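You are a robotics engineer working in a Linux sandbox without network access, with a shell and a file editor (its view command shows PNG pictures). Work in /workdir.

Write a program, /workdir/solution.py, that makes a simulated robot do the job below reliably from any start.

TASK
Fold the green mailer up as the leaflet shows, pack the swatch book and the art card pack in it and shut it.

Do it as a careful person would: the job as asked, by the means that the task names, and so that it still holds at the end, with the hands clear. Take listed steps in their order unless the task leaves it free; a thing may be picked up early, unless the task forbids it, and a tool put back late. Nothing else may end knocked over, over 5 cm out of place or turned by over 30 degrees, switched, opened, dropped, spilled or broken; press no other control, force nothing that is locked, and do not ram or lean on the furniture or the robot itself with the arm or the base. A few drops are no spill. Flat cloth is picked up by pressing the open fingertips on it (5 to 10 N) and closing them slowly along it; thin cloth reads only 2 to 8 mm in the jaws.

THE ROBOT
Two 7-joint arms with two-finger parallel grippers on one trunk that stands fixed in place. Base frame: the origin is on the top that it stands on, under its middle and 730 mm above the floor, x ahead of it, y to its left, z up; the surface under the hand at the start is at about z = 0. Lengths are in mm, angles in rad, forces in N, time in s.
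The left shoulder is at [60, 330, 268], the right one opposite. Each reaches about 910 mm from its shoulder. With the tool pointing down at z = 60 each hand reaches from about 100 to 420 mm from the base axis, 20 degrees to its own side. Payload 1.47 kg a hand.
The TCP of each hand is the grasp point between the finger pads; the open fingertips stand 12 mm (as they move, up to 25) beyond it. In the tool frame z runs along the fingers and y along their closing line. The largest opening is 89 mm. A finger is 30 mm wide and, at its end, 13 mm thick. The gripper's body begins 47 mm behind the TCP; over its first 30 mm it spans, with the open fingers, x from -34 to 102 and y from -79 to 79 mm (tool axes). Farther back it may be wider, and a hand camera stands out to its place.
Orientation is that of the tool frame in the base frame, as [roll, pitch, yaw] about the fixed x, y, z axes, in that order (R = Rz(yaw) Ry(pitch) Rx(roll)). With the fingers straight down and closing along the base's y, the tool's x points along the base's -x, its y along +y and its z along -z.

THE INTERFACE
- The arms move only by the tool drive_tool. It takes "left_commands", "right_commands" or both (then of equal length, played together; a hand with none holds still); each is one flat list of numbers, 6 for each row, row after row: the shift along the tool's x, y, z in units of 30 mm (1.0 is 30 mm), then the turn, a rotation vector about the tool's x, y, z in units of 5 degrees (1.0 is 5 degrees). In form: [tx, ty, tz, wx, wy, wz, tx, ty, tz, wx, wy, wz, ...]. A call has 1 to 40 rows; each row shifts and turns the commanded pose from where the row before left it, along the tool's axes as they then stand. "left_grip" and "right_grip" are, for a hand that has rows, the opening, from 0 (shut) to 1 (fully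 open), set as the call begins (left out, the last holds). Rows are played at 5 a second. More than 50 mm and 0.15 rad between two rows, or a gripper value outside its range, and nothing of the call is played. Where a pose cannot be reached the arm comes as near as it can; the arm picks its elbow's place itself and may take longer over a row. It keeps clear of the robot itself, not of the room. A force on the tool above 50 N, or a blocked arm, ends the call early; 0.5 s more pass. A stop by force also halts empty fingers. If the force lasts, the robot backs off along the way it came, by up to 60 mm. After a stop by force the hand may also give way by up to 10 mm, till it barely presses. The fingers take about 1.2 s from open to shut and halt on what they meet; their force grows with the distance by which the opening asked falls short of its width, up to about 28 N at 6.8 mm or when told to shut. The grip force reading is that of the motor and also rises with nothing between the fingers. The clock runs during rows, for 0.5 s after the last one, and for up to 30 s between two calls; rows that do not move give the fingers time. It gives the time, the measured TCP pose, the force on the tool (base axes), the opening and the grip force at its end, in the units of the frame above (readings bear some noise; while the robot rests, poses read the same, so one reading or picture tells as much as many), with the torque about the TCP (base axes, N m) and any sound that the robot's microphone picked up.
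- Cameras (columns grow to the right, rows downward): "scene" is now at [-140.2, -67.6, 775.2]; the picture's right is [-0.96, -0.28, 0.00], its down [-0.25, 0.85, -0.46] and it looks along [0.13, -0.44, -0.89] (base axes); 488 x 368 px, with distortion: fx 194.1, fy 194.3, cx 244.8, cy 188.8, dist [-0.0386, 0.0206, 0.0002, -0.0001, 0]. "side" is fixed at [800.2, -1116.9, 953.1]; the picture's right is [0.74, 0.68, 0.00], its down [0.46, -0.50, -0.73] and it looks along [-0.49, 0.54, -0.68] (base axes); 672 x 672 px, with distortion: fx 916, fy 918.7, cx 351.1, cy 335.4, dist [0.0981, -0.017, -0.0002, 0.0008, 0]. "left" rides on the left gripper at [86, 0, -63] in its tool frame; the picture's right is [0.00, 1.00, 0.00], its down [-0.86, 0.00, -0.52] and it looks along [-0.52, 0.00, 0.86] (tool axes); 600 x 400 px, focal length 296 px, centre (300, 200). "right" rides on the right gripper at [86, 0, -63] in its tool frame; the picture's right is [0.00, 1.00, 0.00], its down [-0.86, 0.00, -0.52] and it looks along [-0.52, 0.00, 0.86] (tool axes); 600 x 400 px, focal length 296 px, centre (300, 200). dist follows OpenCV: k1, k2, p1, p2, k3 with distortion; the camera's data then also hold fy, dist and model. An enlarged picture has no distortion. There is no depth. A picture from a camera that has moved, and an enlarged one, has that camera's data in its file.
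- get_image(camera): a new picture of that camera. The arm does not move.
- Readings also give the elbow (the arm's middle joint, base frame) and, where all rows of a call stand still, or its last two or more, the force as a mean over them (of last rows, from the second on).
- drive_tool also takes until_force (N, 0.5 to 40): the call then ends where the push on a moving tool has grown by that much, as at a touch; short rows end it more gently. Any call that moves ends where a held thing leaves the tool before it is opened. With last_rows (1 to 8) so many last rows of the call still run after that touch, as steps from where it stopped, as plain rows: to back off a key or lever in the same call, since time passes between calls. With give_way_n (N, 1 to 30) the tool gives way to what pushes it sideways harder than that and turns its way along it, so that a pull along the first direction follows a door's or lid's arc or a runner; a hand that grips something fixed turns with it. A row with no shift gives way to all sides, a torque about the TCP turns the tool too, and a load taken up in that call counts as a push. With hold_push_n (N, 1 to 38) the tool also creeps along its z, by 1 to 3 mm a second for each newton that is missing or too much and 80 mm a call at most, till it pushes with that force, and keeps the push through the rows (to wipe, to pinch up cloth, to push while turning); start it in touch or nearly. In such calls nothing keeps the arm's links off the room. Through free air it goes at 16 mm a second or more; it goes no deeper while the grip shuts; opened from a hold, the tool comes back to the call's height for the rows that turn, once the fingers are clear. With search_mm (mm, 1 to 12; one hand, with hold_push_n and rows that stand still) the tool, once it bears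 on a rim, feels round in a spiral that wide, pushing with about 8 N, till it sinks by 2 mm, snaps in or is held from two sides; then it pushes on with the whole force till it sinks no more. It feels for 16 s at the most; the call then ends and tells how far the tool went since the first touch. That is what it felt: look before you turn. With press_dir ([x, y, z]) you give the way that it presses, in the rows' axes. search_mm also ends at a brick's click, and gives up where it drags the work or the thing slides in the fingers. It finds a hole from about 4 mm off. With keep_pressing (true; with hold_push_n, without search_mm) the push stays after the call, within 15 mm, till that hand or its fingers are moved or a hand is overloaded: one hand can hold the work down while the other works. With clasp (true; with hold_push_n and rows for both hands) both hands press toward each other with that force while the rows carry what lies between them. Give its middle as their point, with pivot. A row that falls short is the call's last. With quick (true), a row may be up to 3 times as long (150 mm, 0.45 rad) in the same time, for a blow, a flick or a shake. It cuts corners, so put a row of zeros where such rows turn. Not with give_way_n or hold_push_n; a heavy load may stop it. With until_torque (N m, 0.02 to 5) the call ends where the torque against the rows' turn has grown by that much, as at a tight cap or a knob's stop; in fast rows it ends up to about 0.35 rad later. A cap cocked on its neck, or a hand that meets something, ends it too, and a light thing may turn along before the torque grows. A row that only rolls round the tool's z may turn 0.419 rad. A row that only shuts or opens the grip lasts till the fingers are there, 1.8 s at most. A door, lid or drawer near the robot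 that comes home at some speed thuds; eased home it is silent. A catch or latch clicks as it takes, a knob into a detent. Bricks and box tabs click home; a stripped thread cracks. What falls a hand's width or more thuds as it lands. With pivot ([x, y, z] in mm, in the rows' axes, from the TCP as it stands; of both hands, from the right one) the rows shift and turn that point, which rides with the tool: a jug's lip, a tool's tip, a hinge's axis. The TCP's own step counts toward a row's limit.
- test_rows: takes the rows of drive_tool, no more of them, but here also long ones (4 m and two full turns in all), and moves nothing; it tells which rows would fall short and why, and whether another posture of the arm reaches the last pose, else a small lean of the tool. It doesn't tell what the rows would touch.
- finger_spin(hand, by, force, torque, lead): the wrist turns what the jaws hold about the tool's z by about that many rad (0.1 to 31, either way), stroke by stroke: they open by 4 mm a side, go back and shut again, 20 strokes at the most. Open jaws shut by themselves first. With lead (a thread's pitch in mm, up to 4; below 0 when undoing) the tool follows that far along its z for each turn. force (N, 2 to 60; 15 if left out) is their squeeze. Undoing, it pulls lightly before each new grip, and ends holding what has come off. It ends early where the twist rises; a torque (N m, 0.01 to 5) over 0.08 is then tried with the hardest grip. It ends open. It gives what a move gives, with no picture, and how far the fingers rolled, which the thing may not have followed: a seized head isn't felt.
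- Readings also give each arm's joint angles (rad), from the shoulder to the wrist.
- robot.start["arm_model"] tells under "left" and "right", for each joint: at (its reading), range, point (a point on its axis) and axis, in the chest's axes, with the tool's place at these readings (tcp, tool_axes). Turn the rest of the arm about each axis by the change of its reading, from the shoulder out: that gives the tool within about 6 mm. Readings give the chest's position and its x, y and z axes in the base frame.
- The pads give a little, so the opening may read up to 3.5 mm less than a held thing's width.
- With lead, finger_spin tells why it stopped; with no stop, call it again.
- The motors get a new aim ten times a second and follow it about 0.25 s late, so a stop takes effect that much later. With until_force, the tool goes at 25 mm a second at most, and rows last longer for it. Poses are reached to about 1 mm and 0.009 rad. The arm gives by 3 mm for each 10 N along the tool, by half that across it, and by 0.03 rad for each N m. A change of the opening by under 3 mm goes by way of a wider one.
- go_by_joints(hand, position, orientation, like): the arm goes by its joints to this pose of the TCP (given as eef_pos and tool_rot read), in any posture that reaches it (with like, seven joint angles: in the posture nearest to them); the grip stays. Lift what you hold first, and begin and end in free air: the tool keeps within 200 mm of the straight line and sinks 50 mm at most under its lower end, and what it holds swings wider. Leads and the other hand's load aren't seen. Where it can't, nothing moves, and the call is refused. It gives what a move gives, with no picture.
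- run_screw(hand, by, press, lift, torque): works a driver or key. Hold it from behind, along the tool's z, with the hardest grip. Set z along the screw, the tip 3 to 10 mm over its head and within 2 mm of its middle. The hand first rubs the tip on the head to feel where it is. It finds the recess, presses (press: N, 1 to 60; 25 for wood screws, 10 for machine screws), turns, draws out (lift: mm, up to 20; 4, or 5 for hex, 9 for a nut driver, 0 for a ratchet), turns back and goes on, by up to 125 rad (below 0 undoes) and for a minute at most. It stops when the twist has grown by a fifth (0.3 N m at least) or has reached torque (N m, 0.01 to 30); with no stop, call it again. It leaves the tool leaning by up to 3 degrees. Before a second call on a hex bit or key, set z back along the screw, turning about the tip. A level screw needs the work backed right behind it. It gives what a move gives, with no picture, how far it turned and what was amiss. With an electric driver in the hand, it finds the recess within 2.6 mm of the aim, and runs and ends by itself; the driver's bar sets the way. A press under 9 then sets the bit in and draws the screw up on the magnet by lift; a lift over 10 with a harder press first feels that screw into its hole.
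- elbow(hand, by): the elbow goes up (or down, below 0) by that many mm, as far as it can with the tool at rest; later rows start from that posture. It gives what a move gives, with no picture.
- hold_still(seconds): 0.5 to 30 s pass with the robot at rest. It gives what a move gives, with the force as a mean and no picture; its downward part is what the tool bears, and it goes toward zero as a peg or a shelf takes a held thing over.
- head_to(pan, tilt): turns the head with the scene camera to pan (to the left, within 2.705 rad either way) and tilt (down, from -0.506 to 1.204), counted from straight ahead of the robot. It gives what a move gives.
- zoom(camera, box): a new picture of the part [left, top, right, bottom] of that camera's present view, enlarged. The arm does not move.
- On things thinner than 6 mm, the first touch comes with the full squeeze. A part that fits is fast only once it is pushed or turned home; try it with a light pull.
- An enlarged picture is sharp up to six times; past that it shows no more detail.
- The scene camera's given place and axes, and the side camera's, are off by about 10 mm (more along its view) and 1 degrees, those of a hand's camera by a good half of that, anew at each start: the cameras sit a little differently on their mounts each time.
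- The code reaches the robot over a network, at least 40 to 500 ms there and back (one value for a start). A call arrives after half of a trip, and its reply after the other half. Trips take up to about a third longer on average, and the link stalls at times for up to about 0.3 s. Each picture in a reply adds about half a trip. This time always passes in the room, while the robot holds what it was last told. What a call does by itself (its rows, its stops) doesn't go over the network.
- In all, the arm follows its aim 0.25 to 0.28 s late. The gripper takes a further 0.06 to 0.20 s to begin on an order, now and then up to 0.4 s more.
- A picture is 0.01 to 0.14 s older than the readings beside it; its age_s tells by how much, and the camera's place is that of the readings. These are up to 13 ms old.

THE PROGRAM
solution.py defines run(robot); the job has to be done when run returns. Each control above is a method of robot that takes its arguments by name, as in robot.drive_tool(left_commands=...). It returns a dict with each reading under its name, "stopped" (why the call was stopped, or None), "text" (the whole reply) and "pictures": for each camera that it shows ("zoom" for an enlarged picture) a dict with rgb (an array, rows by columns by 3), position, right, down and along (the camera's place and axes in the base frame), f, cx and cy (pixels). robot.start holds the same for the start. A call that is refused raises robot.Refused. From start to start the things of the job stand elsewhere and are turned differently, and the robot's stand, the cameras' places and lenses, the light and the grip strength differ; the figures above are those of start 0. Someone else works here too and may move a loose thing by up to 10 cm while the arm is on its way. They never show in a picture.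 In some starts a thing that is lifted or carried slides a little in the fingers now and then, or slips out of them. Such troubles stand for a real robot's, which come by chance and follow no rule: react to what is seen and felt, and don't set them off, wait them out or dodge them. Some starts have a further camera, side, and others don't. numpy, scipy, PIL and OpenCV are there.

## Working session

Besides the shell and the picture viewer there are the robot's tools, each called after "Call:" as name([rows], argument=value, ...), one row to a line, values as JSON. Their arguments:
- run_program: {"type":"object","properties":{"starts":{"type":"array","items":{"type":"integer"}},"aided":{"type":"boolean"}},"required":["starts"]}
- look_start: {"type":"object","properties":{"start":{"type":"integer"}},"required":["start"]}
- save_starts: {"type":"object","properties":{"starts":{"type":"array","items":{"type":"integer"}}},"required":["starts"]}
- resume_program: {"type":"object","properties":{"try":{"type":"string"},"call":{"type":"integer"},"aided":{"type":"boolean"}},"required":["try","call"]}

Start 0 reads:
time_s: 0.0
left_eef_pos: [460.0, -52.0, 254.7]
left_tool_rot: [-3.142, 0.0, 3.141]
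left_ft_force: [-0.6, -0.9, -1.0]
left_moment: [0.03, -0.01, 0.03]
left_width: 88.9
left_finger_force: 0.0
left_joint angles: [0.693, 0.267, 0.08, 1.628, -0.023, 1.248, -2.365]
left_elbow: [153.5, 244.0, 539.7]
right_eef_pos: [68.2, -730.4, 234.6]
right_tool_rot: [-3.142, 0.0, -3.141]
right_ft_force: [-0.4, 0.6, -0.4]
right_moment: [-0.02, -0.02, -0.02]
right_width: 88.9
right_finger_force: 0.1
right_joint angles: [-1.471, -0.234, -0.073, 2.267, -0.019, 1.108, 1.607]
right_elbow: [54.6, -313.7, 566.5]
chest position: [-0.1, -0.0, 268.2]
chest axes: [[1.0, -0.0002, 0.0], [0.0002, 1.0, 0.0], [0.0, 0.0, 1.0]]
head pan, tilt: [-1.286, 1.094]
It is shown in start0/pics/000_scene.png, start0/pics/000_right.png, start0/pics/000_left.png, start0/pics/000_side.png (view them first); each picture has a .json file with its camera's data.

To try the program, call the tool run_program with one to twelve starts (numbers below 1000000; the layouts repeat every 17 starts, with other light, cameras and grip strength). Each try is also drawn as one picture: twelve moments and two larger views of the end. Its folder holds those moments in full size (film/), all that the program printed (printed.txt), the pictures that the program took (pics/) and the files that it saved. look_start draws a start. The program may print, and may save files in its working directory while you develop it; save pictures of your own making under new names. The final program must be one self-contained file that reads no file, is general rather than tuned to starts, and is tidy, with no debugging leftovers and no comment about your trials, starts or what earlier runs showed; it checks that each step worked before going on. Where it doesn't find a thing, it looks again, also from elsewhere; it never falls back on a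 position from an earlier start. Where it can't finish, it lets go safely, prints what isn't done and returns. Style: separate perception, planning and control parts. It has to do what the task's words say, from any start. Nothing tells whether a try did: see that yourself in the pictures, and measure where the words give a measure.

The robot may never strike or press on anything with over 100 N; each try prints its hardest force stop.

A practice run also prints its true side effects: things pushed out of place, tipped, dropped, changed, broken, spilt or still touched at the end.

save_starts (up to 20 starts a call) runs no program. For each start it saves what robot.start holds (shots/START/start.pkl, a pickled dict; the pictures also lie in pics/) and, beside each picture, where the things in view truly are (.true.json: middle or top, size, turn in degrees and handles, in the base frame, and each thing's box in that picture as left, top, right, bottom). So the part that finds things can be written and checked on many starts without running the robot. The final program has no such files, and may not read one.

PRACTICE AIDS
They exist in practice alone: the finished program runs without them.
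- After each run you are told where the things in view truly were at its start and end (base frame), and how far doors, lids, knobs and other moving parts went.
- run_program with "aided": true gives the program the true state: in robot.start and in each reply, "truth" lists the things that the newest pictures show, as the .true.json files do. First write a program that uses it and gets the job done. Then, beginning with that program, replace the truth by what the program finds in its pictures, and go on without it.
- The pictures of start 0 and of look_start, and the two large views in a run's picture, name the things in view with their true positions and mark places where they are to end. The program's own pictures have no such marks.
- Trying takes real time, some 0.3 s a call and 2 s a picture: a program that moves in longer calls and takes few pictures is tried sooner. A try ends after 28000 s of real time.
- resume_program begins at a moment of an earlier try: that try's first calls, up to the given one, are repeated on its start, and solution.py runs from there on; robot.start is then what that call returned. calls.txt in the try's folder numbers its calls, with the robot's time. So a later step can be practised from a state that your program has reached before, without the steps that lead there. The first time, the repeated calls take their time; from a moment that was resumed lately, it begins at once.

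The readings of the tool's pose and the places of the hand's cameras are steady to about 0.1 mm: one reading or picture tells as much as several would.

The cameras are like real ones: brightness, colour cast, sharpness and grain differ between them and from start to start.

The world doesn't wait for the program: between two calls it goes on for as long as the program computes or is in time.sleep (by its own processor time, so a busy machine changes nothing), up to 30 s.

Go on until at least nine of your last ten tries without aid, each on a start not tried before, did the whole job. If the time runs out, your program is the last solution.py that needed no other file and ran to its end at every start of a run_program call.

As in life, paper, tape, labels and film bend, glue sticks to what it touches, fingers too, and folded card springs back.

```bash
cd /workdir; ls -laR . | head -50; cat start0/pics/*.json; nproc; free -g; python3 -V
```

```text
.:
total 16
drwxr-xr-x  4 agent agent 4096 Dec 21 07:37 .
drwxr-xr-x 22 root  root  4096 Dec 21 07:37 ..
drwxr-xr-x  2 agent agent 4096 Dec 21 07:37 pics
drwxr-xr-x  3 agent agent 4096 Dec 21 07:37 start0

./pics:
total 8
drwxr-xr-x 2 agent agent 4096 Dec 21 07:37 .
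drwxr-xr-x 4 agent agent 4096 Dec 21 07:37 ..

./start0:
total 12
drwxr-xr-x 3 agent agent 4096 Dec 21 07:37 .
drwxr-xr-x 4 agent agent 4096 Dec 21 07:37 ..
drwxr-xr-x 2 agent agent 4096 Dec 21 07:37 pics

./start0/pics:
total 1412
drwxr-xr-x 2 agent agent   4096 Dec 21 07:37 .
drwxr-xr-x 3 agent agent   4096 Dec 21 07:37 ..
-rw-r--r-- 1 agent agent    193 Jan  1  1970 000_left.json
-rw-r--r-- 1 agent agent 294618 Jan  1  1970 000_left.png
-rw-r--r-- 1 agent agent    191 Jan  1  1970 000_right.json
-rw-r--r-- 1 agent agent 296514 Jan  1  1970 000_right.png
-rw-r--r-- 1 agent agent    276 Jan  1  1970 000_scene.json
-rw-r--r-- 1 agent agent 243997 Jan  1  1970 000_scene.png
-rw-r--r-- 1 agent agent    274 Jan  1  1970 000_side.json
-rw-r--r-- 1 agent agent 581410 Jan  1  1970 000_side.png
{"position": [373.1, -51.8, 318.2], "right": [-0.0005, 1.0, 0.0012], "down": [0.8556, -0.0002, 0.5176], "along": [0.5176, 0.0013, -0.8556], "f": 296.2, "cx": 300.0, "cy": 200.0, "age_s": 0.024}{"position": [-18.4, -731.0, 298.4], "right": [-0.0006, 1.0, 0.0012], "down": [0.8557, -0.0, 0.5176], "along": [0.5176, 0.0013, -0.8557], "f": 296.2, "cx": 300.0, "cy": 200.0, "age_s": 0.032}{"position": [-140.2, -67.6, 775.2], "right": [-0.9597, -0.2811, 0.0], "down": [-0.2497, 0.8525, -0.4592], "along": [0.1291, -0.4407, -0.8883], "f": 194.1, "cx": 244.8, "cy": 188.8, "fy": 194.3, "dist": [-0.0386, 0.0206, 0.0002, -0.0001, 0], "model": "radial", "age_s": 0.044}{"position": [800.2, -1116.9, 953.1], "right": [0.7371, 0.6757, 0.0], "down": [0.4607, -0.5026, -0.7315], "along": [-0.4943, 0.5392, -0.6818], "f": 916.0, "cx": 351.1, "cy": 335.4, "fy": 918.7, "dist": [0.0981, -0.017, -0.0002, 0.0008, 0], "model": "radial", "age_s": 0.038}2
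               total        used        free      shared  buff/cache   available
Mem:               3           0           3           0           0           3
Swap:              0           0           0
Python 3.13.15
```

View /workdir/start0/pics/000_scene.png

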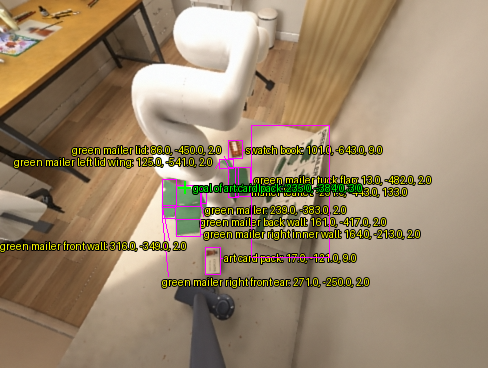

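View /workdir/start0/pics/000_side.png

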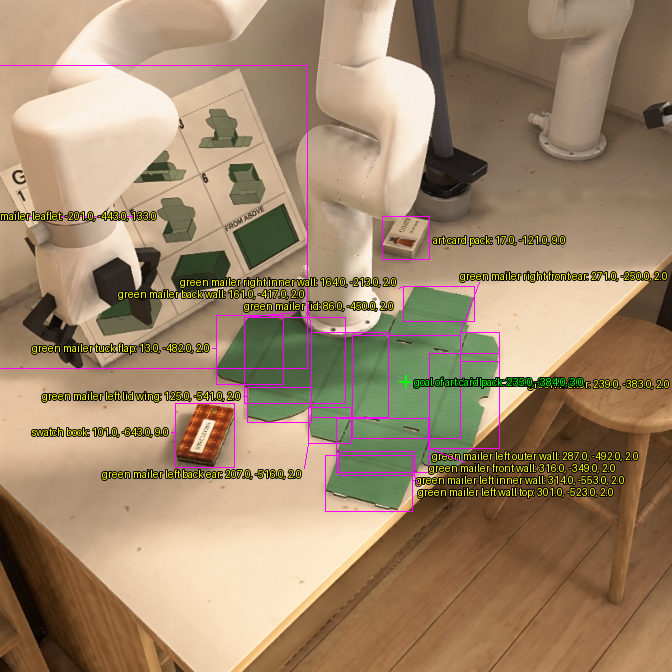

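View /workdir/start0/pics/000_left.png

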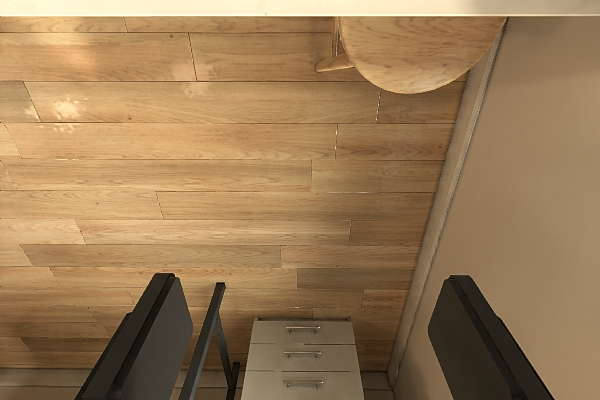

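View /workdir/start0/pics/000_right.png

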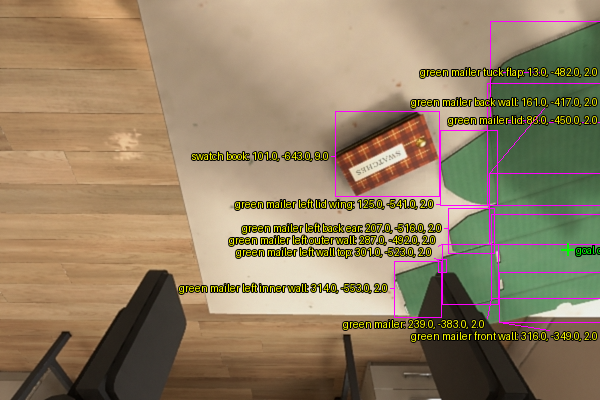

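Call:
save_starts(starts=[0,1,2,3,4,5,6,7,8,9,10,11,12,13,14,15,16])

```text
shots/0: start.pkl, pics/000_scene.true.json, pics/000_right.true.json, pics/000_left.true.json, pics/000_side.true.json
shots/1: start.pkl, pics/000_scene.true.json, pics/000_right.true.json, pics/000_left.true.json, pics/000_side.true.json
shots/2: start.pkl, pics/000_scene.true.json, pics/000_right.true.json, pics/000_left.true.json, pics/000_side.true.json
shots/3: start.pkl, pics/000_scene.true.json, pics/000_right.true.json, pics/000_left.true.json, pics/000_side.true.json
shots/4: start.pkl, pics/000_scene.true.json, pics/000_right.true.json, pics/000_left.true.json, pics/000_side.true.json
shots/5: start.pkl, pics/000_scene.true.json, pics/000_right.true.json, pics/000_left.true.json, pics/000_side.true.json
shots/6: start.pkl, pics/000_scene.true.json, pics/000_right.true.json, pics/000_left.true.json, pics/000_side.true.json
shots/7: start.pkl, pics/000_scene.true.json, pics/000_right.true.json, pics/000_left.true.json, pics/000_side.true.json
shots/8: start.pkl, pics/000_scene.true.json, pics/000_right.true.json, pics/000_left.true.json, pics/000_side.true.json
shots/9: start.pkl, pics/000_scene.true.json, pics/000_right.true.json, pics/000_left.true.json, pics/000_side.true.json
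shots/10: start.pkl, pics/000_scene.true.json, pics/000_right.true.json, pics/000_left.true.json, pics/000_side.true.json
shots/11: start.pkl, pics/000_scene.true.json, pics/000_right.true.json, pics/000_left.true.json, pics/000_side.true.json
shots/12: start.pkl, pics/000_scene.true.json, pics/000_right.true.json, pics/000_left.true.json, pics/000_side.true.json
shots/13: start.pkl, pics/000_scene.true.json, pics/000_right.true.json, pics/000_left.true.json, pics/000_side.true.json
shots/14: start.pkl, pics/000_scene.true.json, pics/000_right.true.json, pics/000_left.true.json, pics/000_side.true.json
shots/15: start.pkl, pics/000_scene.true.json, pics/000_right.true.json, pics/000_left.true.json, pics/000_side.true.json
shots/16: start.pkl, pics/000_scene.true.json, pics/000_right.true.json, pics/000_left.true.json, pics/000_side.true.json
```

```bash
cd /workdir; ls shots/0 shots/0/pics; cat shots/0/pics/000_side.true.json; echo; python3 -c "
import pickle, pprint
s=pickle.load(open('shots/0/start.pkl','rb'))
for k,v in s.items():
    if k=='pictures':
        for c,p in v.items(): print(c,{a:(b if a!='rgb' else b.shape) for a,b in p.items()})
    else:
        print(k,':'); pprint.pprint(v,width=200)
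"; pip list 2>/dev/null
```

```text
shots/0:
pics
start.pkl

shots/0/pics:
000_left.json
000_left.png
000_left.true.json
000_right.json
000_right.png
000_right.true.json
000_scene.json
000_scene.png
000_scene.true.json
000_side.json
000_side.png
000_side.true.json
{"time_s": 0.0, "things": [{"name": "green mailer", "centre": [239.0, -383.0, 2.0], "size": [176.0, 108.0, 3.0], "yaw": 114.0, "tilt": 0, "foot_top_z": [0.0, 3.0], "box": [352, 335, 460, 438]}, {"name": "swatch book", "centre": [101.0, -643.0, 9.0], "size": [92.0, 52.0, 18.0], "yaw": -60.0, "tilt": 0, "foot_top_z": [0.0, 18.0], "box": [175, 403, 234, 467]}, {"name": "green mailer inside", "top": [235.0, -384.0, 3.0], "size": [132.0, 81.0], "yaw": 114.0}, {"name": "art card pack", "centre": [17.0, -121.0, 9.0], "size": [92.0, 54.0, 17.0], "yaw": 112.0, "tilt": 0, "foot_top_z": [0.0, 17.0], "box": [382, 216, 429, 259]}, {"name": "green mailer left lid wing", "centre": [125.0, -541.0, 2.0], "handles": [[124.0, -566.0, 2.0]], "moves": "turns", "axis": [-0.91, -0.4, 0.0], "pivot": [118.0, -520.0, 2.0], "now": 0.0, "shut_open": [90.0, 0.0], "box": [247, 387, 311, 422]}, {"name": "green mailer tuck flap", "centre": [13.0, -482.0, 2.0], "handles": [[-4.0, -490.0, 2.0]], "moves": "turns", "axis": [-0.4, 0.91, 0.0], "pivot": [38.0, -471.0, 2.0], "now": -0.0, "shut_open": [90.0, 0.0], "box": [216, 315, 283, 384]}, {"name": "green mailer left back ear", "centre": [207.0, -516.0, 2.0], "handles": [[218.0, -531.0, 2.0]], "moves": "turns", "axis": [-0.91, -0.4, 0.0], "pivot": [195.0, -495.0, 2.0], "now": 0.0, "shut_open": [90.0, 0.0], "box": [308, 407, 351, 443]}, {"name": "green mailer lid", "centre": [86.0, -450.0, 2.0], "moves": "turns", "axis": [-0.4, 0.91, 0.0], "pivot": [134.0, -429.0, 2.0], "now": -0.0, "shut_open": [90.0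, 0.0], "box": [244, 317, 345, 403]}, {"name": "green mailer right front ear", "centre": [271.0, -250.0, 2.0], "handles": [[260.0, -235.0, 2.0]], "moves": "turns", "axis": [0.91, 0.4, 0.0], "pivot": [283.0, -271.0, 2.0], "now": -0.0, "shut_open": [90.0, 0.0], "box": [460, 332, 499, 361]}, {"name": "green mailer left inner wall", "centre": [314.0, -553.0, 2.0], "handles": [[323.0, -573.0, 2.0]], "moves": "turns", "axis": [-0.91, -0.4, 0.0], "pivot": [302.0, -526.0, 2.0], "now": 0.0, "shut_open": [90.0, 0.0], "box": [325, 455, 412, 511]}, {"name": "green mailer left wall top", "centre": [301.0, -523.0, 2.0], "moves": "turns", "axis": [-0.91, -0.4, 0.0], "pivot": [299.0, -519.0, 2.0], "now": 0.0, "shut_open": [90.0, 0.0], "box": [339, 451, 414, 475]}, {"name": "green mailer left outer wall", "centre": [287.0, -492.0, 2.0], "moves": "turns", "axis": [-0.91, -0.4, 0.0], "pivot": [274.0, -464.0, 2.0], "now": -0.0, "shut_open": [90.0, 0.0], "box": [336, 418, 428, 472]}, {"name": "green mailer back wall", "centre": [161.0, -417.0, 2.0], "moves": "turns", "axis": [-0.4, 0.91, 0.0], "pivot": [189.0, -405.0, 2.0], "now": -0.0, "shut_open": [90.0, 0.0], "box": [311, 332, 388, 417]}, {"name": "green mailer front wall", "centre": [316.0, -349.0, 2.0], "moves": "turns", "axis": [0.4, -0.91, 0.0], "pivot": [288.0, -361.0, 2.0], "now": 0.0, "shut_open": [90.0, 0.0], "box": [429, 353, 499, 448]}, {"name": "mailer leaflet", "centre": [-201.0, -443.0, 133.0], "size": [420.0, 193.0, 265.0], "yaw": 88.0, "tilt": 0, "foot_top_z": [0.0, 265.0], "box": [-3, 65, 307, 368]}, {"name": "green mailer right inner wall", "centre": [164.0, -213.0, 2.0], "handles": [[155.0, -192.0, 2.0]], "moves": "turns", "axis": [0.91, 0.4, 0.0], "pivot": [176.0, -240.0, 2.0], "now": 0.0, "shut_open": [90.0, 0.0], "box":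 [403, 286, 474, 321]}]}
stopped :
None
text :
('time_s: 0.0\n'
 'left_eef_pos: [460.0, -52.0, 254.7]\n'
 'left_tool_rot: [-3.142, 0.0, 3.141]\n'
 'left_ft_force: [-0.6, -0.9, -1.0]\n'
 'left_moment: [0.03, -0.01, 0.03]\n'
 'left_width: 88.9\n'
 'left_finger_force: 0.0\n'
 'left_joint angles: [0.693, 0.267, 0.08, 1.628, -0.023, 1.248, -2.365]\n'
 'left_elbow: [153.5, 244.0, 539.7]\n'
 'right_eef_pos: [68.2, -730.4, 234.6]\n'
 'right_tool_rot: [-3.142, 0.0, -3.141]\n'
 'right_ft_force: [-0.4, 0.6, -0.4]\n'
 'right_moment: [-0.02, -0.02, -0.02]\n'
 'right_width: 88.9\n'
 'right_finger_force: 0.1\n'
 'right_joint angles: [-1.471, -0.234, -0.073, 2.267, -0.019, 1.108, 1.607]\n'
 'right_elbow: [54.6, -313.7, 566.5]\n'
 'chest position: [-0.1, -0.0, 268.2]\n'
 'chest axes: [[1.0, -0.0002, 0.0], [0.0002, 1.0, 0.0], [0.0, 0.0, 1.0]]\n'
 'head pan, tilt: [-1.286, 1.094]')
time_s :
0.0
left_eef_pos :
[460.0, -52.0, 254.7]
left_tool_rot :
[-3.142, 0.0, 3.141]
left_ft_force :
[-0.6, -0.9, -1.0]
left_moment :
[0.03, -0.01, 0.03]
left_width :
88.9
left_finger_force :
0.0
left_joint angles :
[0.693, 0.267, 0.08, 1.628, -0.023, 1.248, -2.365]
left_elbow :
[153.5, 244.0, 539.7]
right_eef_pos :
[68.2, -730.4, 234.6]
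right_tool_rot :
[-3.142, 0.0, -3.141]
right_ft_force :
[-0.4, 0.6, -0.4]
right_moment :
[-0.02, -0.02, -0.02]
right_width :
88.9
right_finger_force :
0.1
right_joint angles :
[-1.471, -0.234, -0.073, 2.267, -0.019, 1.108, 1.607]
right_elbow :
[54.6, -313.7, 566.5]
chest position :
[-0.1, -0.0, 268.2]
chest axes :
[[1.0, -0.0002, 0.0], [0.0002, 1.0, 0.0], [0.0, 0.0, 1.0]]
head pan, tilt :
[-1.286, 1.094]
scene {'position': array([-140.2,  -67.6,  775.2]), 'right': array([-0.9597, -0.2811,  0.    ]), 'down': array([-0.2497,  0.8525, -0.4592]), 'along': array([ 0.1291, -0.4407, -0.8883]), 'f': 194.1, 'cx': 244.8, 'cy': 188.8, 'fy': 194.3, 'dist': array([-0.0386,  0.0206,  0.0002, -0.0001,  0.    ]), 'model': 'radial', 'age_s': 0.044, 'rgb': (368, 488, 3)}
right {'position': array([ -18.4, -731. ,  298.4]), 'right': array([-6.0e-04,  1.0e+00,  1.2e-03]), 'down': array([ 0.8557, -0.    ,  0.5176]), 'along': array([ 0.5176,  0.0013, -0.8557]), 'f': 296.2, 'cx': 300.0, 'cy': 200.0, 'age_s': 0.032, 'rgb': (400, 600, 3)}
left {'position': array([373.1, -51.8, 318.2]), 'right': array([-5.0e-04,  1.0e+00,  1.2e-03]), 'down': array([ 8.556e-01, -2.000e-04,  5.176e-01]), 'along': array([ 0.5176,  0.0013, -0.8556]), 'f': 296.2, 'cx': 300.0, 'cy': 200.0, 'age_s': 0.024, 'rgb': (400, 600, 3)}
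side {'position': array([  800.2, -1116.9,   953.1]), 'right': array([0.7371, 0.6757, 0.    ]), 'down': array([ 0.4607, -0.5026, -0.7315]), 'along': array([-0.4943,  0.5392, -0.6818]), 'f': 916.0, 'cx': 351.1, 'cy': 335.4, 'fy': 918.7, 'dist': array([ 0.0981, -0.017 , -0.0002,  0.0008,  0.    ]), 'model': 'radial', 'age_s': 0.038, 'rgb': (672, 672, 3)}
arm_model :
{'left': {'at': [0.6929, 0.26651, 0.08029, 1.62839, -0.02234, 1.24756, -2.36422],
          'axis': [[0.0, 0.0, -1.0], [0.6388, 0.7694, 0.0], [-0.2026, 0.1682, -0.9647], [0.6963, 0.7174, -0.0211], [-0.6757, 0.6652, 0.3176], [0.7015, 0.7126, 0.0001], [0.0, 0.0, 1.0]],
          'point': [[60.0, 330.0, 0.0], [60.0, 330.0, 0.0], [119.4, 280.7, 282.7], [155.5, 245.2, 268.9], [405.7, 1.4, 233.6], [405.7, 1.4, 233.6], [459.9, -52.0, 136.6]],
          'range': [[-3.05433, 3.05433], [-2.02458, 2.05949], [-3.05433, 3.05433], [-0.05236, 3.15905], [-3.05433, 3.05433], [-1.65806, 3.10669], [-3.05433, 3.05433]],
          'slides': [False, False, False, False, False, False, False],
          'tcp': [459.9, -52.0, -13.2],
          'tool_axes': [[-1.0, 0.0003, 0.0], [0.0003, 1.0, 0.0], [0.0, 0.0, -1.0]]},
 'right': {'at': [-1.47096, -0.23353, -0.07348, 2.26683, -0.01902, 1.10776, 1.60745],
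           'axis': [[0.0, 0.0, 1.0], [0.995, 0.0997, 0.0], [-0.0231, 0.2303, 0.9729], [0.9995, 0.0283, 0.017], [0.0329, -0.8941, -0.4466], [0.9993, 0.0367, 0.0], [0.0, 0.0, -1.0]],
           'point': [[60.0, -330.0, 0.0], [60.0, -330.0, 0.0], [53.2, -262.5, 285.1], [54.5, -313.6, 297.2], [65.5, -654.5, 213.6], [65.5, -654.5, 213.6], [68.3, -730.4, 116.6]],
           'range': [[-3.05433, 3.05433], [-2.02458, 2.05949], [-3.05433, 3.05433], [-0.05236, 3.15905], [-3.05433, 3.05433], [-1.65806, 3.10669], [-3.05433, 3.05433]],
           'slides': [False, False, False, False, False, False, False],
           'tcp': [68.4, -730.4, -33.2],
           'tool_axes': [[-1.0, 0.0, 0.0], [0.0, 1.0, 0.0], [0.0, 0.0, -1.0]]}}
```

```bash
cd /workdir; python3 -c "
import pickle, json, glob
for s in range(17):
    st=pickle.load(open(f'shots/{s}/start.pkl','rb'))
    T={}
    for f in glob.glob(f'shots/{s}/pics/*.true.json'):
        for t in json.load(open(f))['things']: T[t['name']]=t
    print('---',s,st['left_eef_pos'],st['left_tool_rot'],st['right_eef_pos'],st['right_tool_rot'],st['head pan, tilt'],st['chest position'],st['pictures']['scene']['position'],list(st['pictures']))
    for n,t in T.items():
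        if 'pivot' in t: continue
        print('   ',n,t.get('centre',t.get('top')),t.get('size'),t.get('yaw'))
    for n in ['green mailer lid','green mailer front wall']:
        if n in T: print('   ',n,T[n]['centre'],T[n]['pivot'])
"; python3 -c "
import sys, pkgutil
print([m.name for m in pkgutil.iter_modules() if 'site-packages' in str(m.module_finder)])"
```

```text
--- 0 [460.0, -52.0, 254.7] [-3.142, 0.0, 3.141] [68.2, -730.4, 234.6] [-3.142, 0.0, -3.141] [-1.286, 1.094] [-0.1, -0.0, 268.2] [-140.2  -67.6  775.2] ['scene', 'right', 'left', 'side']
    green mailer [239.0, -383.0, 2.0] [176.0, 108.0, 3.0] 114.0
    swatch book [101.0, -643.0, 9.0] [92.0, 52.0, 18.0] -60.0
    green mailer inside [235.0, -384.0, 3.0] [132.0, 81.0] 114.0
    art card pack [17.0, -121.0, 9.0] [92.0, 54.0, 17.0] 112.0
    mailer leaflet [-201.0, -443.0, 133.0] [420.0, 193.0, 265.0] 88.0
    green mailer lid [86.0, -450.0, 2.0] [134.0, -429.0, 2.0]
    green mailer front wall [316.0, -349.0, 2.0] [288.0, -361.0, 2.0]
--- 1 [513.6, -5.2, 238.7] [-3.141, 0.0, 3.141] [68.2, -730.3, 298.6] [3.141, 0.0, -3.142] [-0.829, 1.201] [0.1, 0.0, 268.0] [-118.6  -45.3  768.1] ['scene', 'right', 'left', 'side']
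    green mailer [318.0, -295.0, 2.0] [176.0, 108.0, 3.0] 88.0
    swatch book [184.0, -553.0, 9.0] [92.0, 52.0, 18.0] 160.0
    green mailer inside [314.0, -295.0, 3.0] [132.0, 81.0] 88.0
    art card pack [190.0, 22.0, 9.0] [92.0, 54.0, 17.0] 139.0
    mailer leaflet [-138.0, -410.0, 133.0] [420.0, 193.0, 265.0] 88.0
    green mailer front wall [402.0, -298.0, 2.0] [372.0, -297.0, 2.0]
--- 2 [460.2, -48.4, 212.6] [3.142, 0.0, -3.141] [68.1, -730.3, 269.9] [3.142, 0.0, 3.141] [-1.033, 0.963] [0.0, 0.1, 267.9] [-118.2  -70.1  783.4] ['scene', 'right', 'left', 'side']
    green mailer [247.0, -350.0, 2.0] [176.0, 108.0, 3.0] 86.0
    swatch book [134.0, -732.0, 9.0] [92.0, 52.0, 18.0] 7.0
    green mailer inside [243.0, -350.0, 3.0] [132.0, 81.0] 86.0
    art card pack [139.0, -112.0, 9.0] [92.0, 54.0, 17.0] 8.0
    green mailer front wall [331.0, -356.0, 2.0] [300.0, -354.0, 2.0]
--- 3 [459.4, -56.2, 212.4] [-3.141, 0.0, -3.141] [68.3, -730.3, 342.6] [3.141, 0.0, 3.142] [-0.827, 1.087] [0.1, 0.0, 268.0] [-112.   -52.2  775.5] ['scene', 'right', 'left', 'side']
    green mailer [265.0, -272.0, 2.0] [176.0, 108.0, 3.0] 84.0
    swatch book [247.0, -612.0, 9.0] [92.0, 52.0, 18.0] -96.0
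    green mailer inside [261.0, -271.0, 3.0] [132.0, 81.0] 84.0
    art card pack [94.0, -49.0, 9.0] [92.0, 54.0, 17.0] 80.0
    green mailer front wall [349.0, -281.0, 2.0] [319.0, -278.0, 2.0]
--- 4 [462.1, -27.9, 285.9] [-3.141, 0.0, 3.141] [68.3, -730.6, 273.2] [-3.141, 0.0, -3.141] [-0.534, 1.19] [0.0, -0.0, 268.0] [-106.4  -31.7  768.7] ['scene', 'right', 'left', 'side']
    green mailer [75.0, -149.0, 2.0] [176.0, 108.0, 3.0] -166.0
    swatch book [200.0, -546.0, 9.0] [92.0, 52.0, 18.0] 40.0
    green mailer inside [76.0, -153.0, 3.0] [132.0, 81.0] -166.0
    art card pack [144.0, 44.0, 9.0] [92.0, 54.0, 17.0] 12.0
--- 5 [407.8, 219.0, 254.8] [3.142, 0.002, -3.14] [451.9, -99.8, 238.6] [3.142, 0.0, -3.14] [-0.051, 1.044] [-0.1, 0.2, 268.0] [-85.6  -3.7 778.8] ['scene', 'right', 'left', 'side']
    green mailer [178.0, 62.0, 2.0] [176.0, 108.0, 3.0] 126.0
    swatch book [309.0, 343.0, 9.0] [92.0, 52.0, 18.0] -54.0
    green mailer inside [175.0, 59.0, 3.0] [132.0, 81.0] 126.0
    art card pack [288.0, -306.0, 9.0] [92.0, 54.0, 17.0] -143.0
    mailer leaflet [491.0, 12.0, 133.0] [420.0, 193.0, 265.0] -97.0
    green mailer front wall [246.0, 111.0, 2.0] [222.0, 93.0, 2.0]
--- 6 [384.9, 71.6, 289.4] [-3.142, 0.0, -3.141] [391.5, -246.6, 329.9] [3.142, 0.0, 3.142] [-0.209, 1.152] [0.0, 0.1, 268.0] [-95.9 -13.6 771.1] ['scene', 'right', 'left', 'side']
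    green mailer [265.0, -9.0, 2.0] [176.0, 108.0, 3.0] 92.0
    swatch book [246.0, -392.0, 9.0] [92.0, 52.0, 18.0] 88.0
    green mailer inside [261.0, -9.0, 3.0] [132.0, 81.0] 92.0
    art card pack [262.0, 266.0, 9.0] [92.0, 54.0, 17.0] 38.0
    green mailer front wall [349.0, -5.0, 2.0] [319.0, -6.0, 2.0]
--- 7 [462.1, -24.4, 335.2] [3.142, 0.0, -3.141] [70.4, -730.4, 232.8] [3.141, 0.0, 3.142] [-0.4, 1.103] [-0.0, 0.2, 268.2] [-95.8 -27.1 774.5] ['scene', 'right', 'left', 'side']
    green mailer [214.0, -49.0, 2.0] [176.0, 108.0, 3.0] 119.0
    swatch book [284.0, -487.0, 9.0] [92.0, 52.0, 18.0] -60.0
    green mailer inside [211.0, -51.0, 3.0] [132.0, 81.0] 119.0
    art card pack [18.0, 129.0, 9.0] [92.0, 54.0, 17.0] 39.0
    pan tray leaflet [-206.0, -840.0, 393.0] [420.0, 193.0, 265.0] -90.0
    green mailer front wall [287.0, -8.0, 2.0] [261.0, -23.0, 2.0]
--- 8 [462.5, -20.4, 301.0] [3.141, 0.0, 3.141] [68.2, -730.3, 258.9] [-3.142, 0.0, -3.141] [-0.674, 1.0] [0.0, 0.2, 268.2] [-99.2 -48.5 782.1] ['scene', 'right', 'left', 'side']
    green mailer [272.0, -361.0, 2.0] [176.0, 108.0, 3.0] 93.0
    swatch book [200.0, -623.0, 9.0] [92.0, 52.0, 18.0] 134.0
    green mailer inside [268.0, -362.0, 3.0] [132.0, 81.0] 93.0
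    art card pack [161.0, -152.0, 9.0] [92.0, 54.0, 17.0] -102.0
    green mailer lid [105.0, -369.0, 2.0] [157.0, -367.0, 2.0]
--- 9 [459.7, -55.5, 257.0] [-3.141, 0.0, -3.141] [68.4, -730.3, 271.8] [3.141, 0.0, 3.141] [-0.426, 1.058] [-0.0, 0.2, 268.0] [-93.2 -30.3 777.7] ['scene', 'right', 'left', 'side']
    green mailer [256.0, -192.0, 2.0] [176.0, 108.0, 3.0] 78.0
    swatch book [104.0, -594.0, 9.0] [92.0, 52.0, 18.0] 49.0
    green mailer inside [253.0, -191.0, 3.0] [132.0, 81.0] 78.0
    art card pack [38.0, 115.0, 9.0] [92.0, 54.0, 17.0] 46.0
    pan tray leaflet [-206.0, -940.0, 393.0] [420.0, 193.0, 265.0] -90.0
    easel leaflet [-206.0, -940.0, 83.0] [420.0, 193.0, 265.0] -90.0
    green mailer front wall [339.0, -209.0, 2.0] [309.0, -203.0, 2.0]
--- 10 [462.1, -25.5, 290.3] [-3.142, 0.0, -3.141] [68.2, -730.4, 304.2] [-3.142, 0.0, -3.141] [-0.974, 1.059] [0.1, 0.1, 267.9] [-118.9  -60.6  777.6] ['scene', 'right', 'left', 'side']
    green mailer [250.0, -441.0, 2.0] [176.0, 108.0, 3.0] 83.0
    swatch book [116.0, -681.0, 9.0] [92.0, 52.0, 18.0] -51.0
    green mailer inside [246.0, -440.0, 3.0] [132.0, 81.0] 83.0
    art card pack [86.0, -160.0, 9.0] [92.0, 54.0, 17.0] -85.0
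    green mailer lid [83.0, -421.0, 2.0] [135.0, -427.0, 2.0]
--- 11 [455.3, -83.5, 305.8] [3.141, 0.0, -3.142] [68.3, -730.5, 342.3] [3.141, 0.0, -3.141] [-0.332, 1.14] [-0.1, 0.0, 268.0] [-97.1 -21.7 771.9] ['scene', 'right', 'left', 'side']
    green mailer [183.0, -136.0, 2.0] [176.0, 108.0, 3.0] 67.0
    swatch book [235.0, -498.0, 9.0] [92.0, 52.0, 18.0] -14.0
    green mailer inside [179.0, -134.0, 3.0] [132.0, 81.0] 67.0
    art card pack [239.0, 204.0, 9.0] [92.0, 54.0, 17.0] -97.0
    green mailer front wall [260.0, -169.0, 2.0] [232.0, -157.0, 2.0]
--- 12 [456.3, -75.2, 275.6] [3.141, 0.0, 3.142] [68.3, -730.3, 282.5] [-3.142, 0.0, -3.142] [-0.812, 1.117] [0.0, 0.1, 267.8] [-112.8  -49.8  773.5] ['scene', 'right', 'left', 'side']
    green mailer [204.0, -270.0, 2.0] [176.0, 108.0, 3.0] 84.0
    swatch book [77.0, -607.0, 9.0] [92.0, 52.0, 18.0] -6.0
    green mailer inside [200.0, -269.0, 3.0] [132.0, 81.0] 84.0
    art card pack [120.0, 33.0, 9.0] [92.0, 54.0, 17.0] -43.0
    green mailer front wall [288.0, -278.0, 2.0] [258.0, -275.0, 2.0]
--- 13 [386.3, -64.3, 281.1] [3.141, 0.0, 3.142] [367.2, -520.7, 310.0] [-3.141, 0.0, 3.142] [-0.719, 1.121] [-0.1, -0.0, 268.0] [-108.7  -44.8  773.2] ['scene', 'right', 'left', 'side']
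    green mailer [199.0, -258.0, 2.0] [176.0, 108.0, 3.0] 102.0
    swatch book [13.0, -612.0, 9.0] [92.0, 52.0, 18.0] -118.0
    green mailer inside [195.0, -258.0, 3.0] [132.0, 81.0] 102.0
    art card pack [287.0, -50.0, 9.0] [92.0, 54.0, 17.0] -37.0
    green mailer front wall [281.0, -241.0, 2.0] [252.0, -247.0, 2.0]
--- 14 [462.8, -7.2, 299.5] [-3.141, 0.0, 3.142] [68.3, -730.2, 305.1] [3.142, 0.0, 3.142] [-0.726, 1.077] [0.1, -0.1, 268.0] [-106.3  -47.7  776.3] ['scene', 'right', 'left', 'side']
    green mailer [238.0, -333.0, 2.0] [176.0, 108.0, 3.0] 89.0
    swatch book [101.0, -591.0, 9.0] [92.0, 52.0, 18.0] -56.0
    green mailer inside [234.0, -333.0, 3.0] [132.0, 81.0] 89.0
    art card pack [282.0, 37.0, 9.0] [92.0, 54.0, 17.0] -168.0
    easel leaflet [-156.0, -990.0, 83.0] [420.0, 193.0, 265.0] -90.0
--- 15 [68.4, 730.4, 341.0] [3.141, 0.0, -3.141] [459.7, 54.0, 259.2] [-3.141, 0.0, -3.142] [1.141, 1.201] [-0.0, -0.0, 267.7] [-134.4   55.8  768.1] ['scene', 'right', 'left', 'side']
    green mailer [228.0, 437.0, 2.0] [176.0, 108.0, 3.0] 77.0
    swatch book [38.0, 677.0, 9.0] [92.0, 52.0, 18.0] -161.0
    green mailer inside [224.0, 438.0, 3.0] [132.0, 81.0] 77.0
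    art card pack [88.0, 101.0, 9.0] [92.0, 54.0, 17.0] 91.0
    green mailer lid [65.0, 475.0, 2.0] [116.0, 463.0, 2.0]
--- 16 [461.9, -27.8, 290.0] [3.141, 0.0, -3.141] [68.2, -730.4, 271.3] [-3.141, 0.0, 3.141] [-0.696, 1.176] [0.0, -0.1, 268.0] [-111.3  -40.7  769.6] ['scene', 'right', 'left', 'side']
    green mailer [227.0, -238.0, 2.0] [176.0, 108.0, 3.0] 111.0
    swatch book [32.0, -529.0, 9.0] [92.0, 52.0, 18.0] 84.0
    green mailer inside [223.0, -239.0, 3.0] [132.0, 81.0] 111.0
    art card pack [230.0, 24.0, 9.0] [92.0, 54.0, 17.0] -138.0
    green mailer front wall [306.0, -208.0, 2.0] [277.0, -219.0, 2.0]
['OpenGL', 'PIL', 'absl', 'etils', 'fsspec', 'glfw', 'importlib_resources', 'mujoco', 'numpy', 'scipy', 'typing_extensions', 'zipp']
```

```bash
cd /workdir; mkdir -p v; python3 -c "
from PIL import Image
import os
for k,rng in enumerate([range(0,6),range(6,12),range(12,17)]):
    im=Image.new('RGB',(672*3,672*2))
    for i,s in enumerate(rng):
        f=f'shots/{s}/pics/000_side.png'
        if os.path.exists(f): im.paste(Image.open(f),((i%3)*672,(i//3)*672))
    im.save(f'v/side{k}.png')
im=Image.new('RGB',(488*4,368*5))
for s in range(17):
    im.paste(Image.open(f'shots/{s}/pics/000_scene.png'),((s%4)*488,(s//4)*368))
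im.save('v/scenes.png')
"
```

```text
(no output)
```

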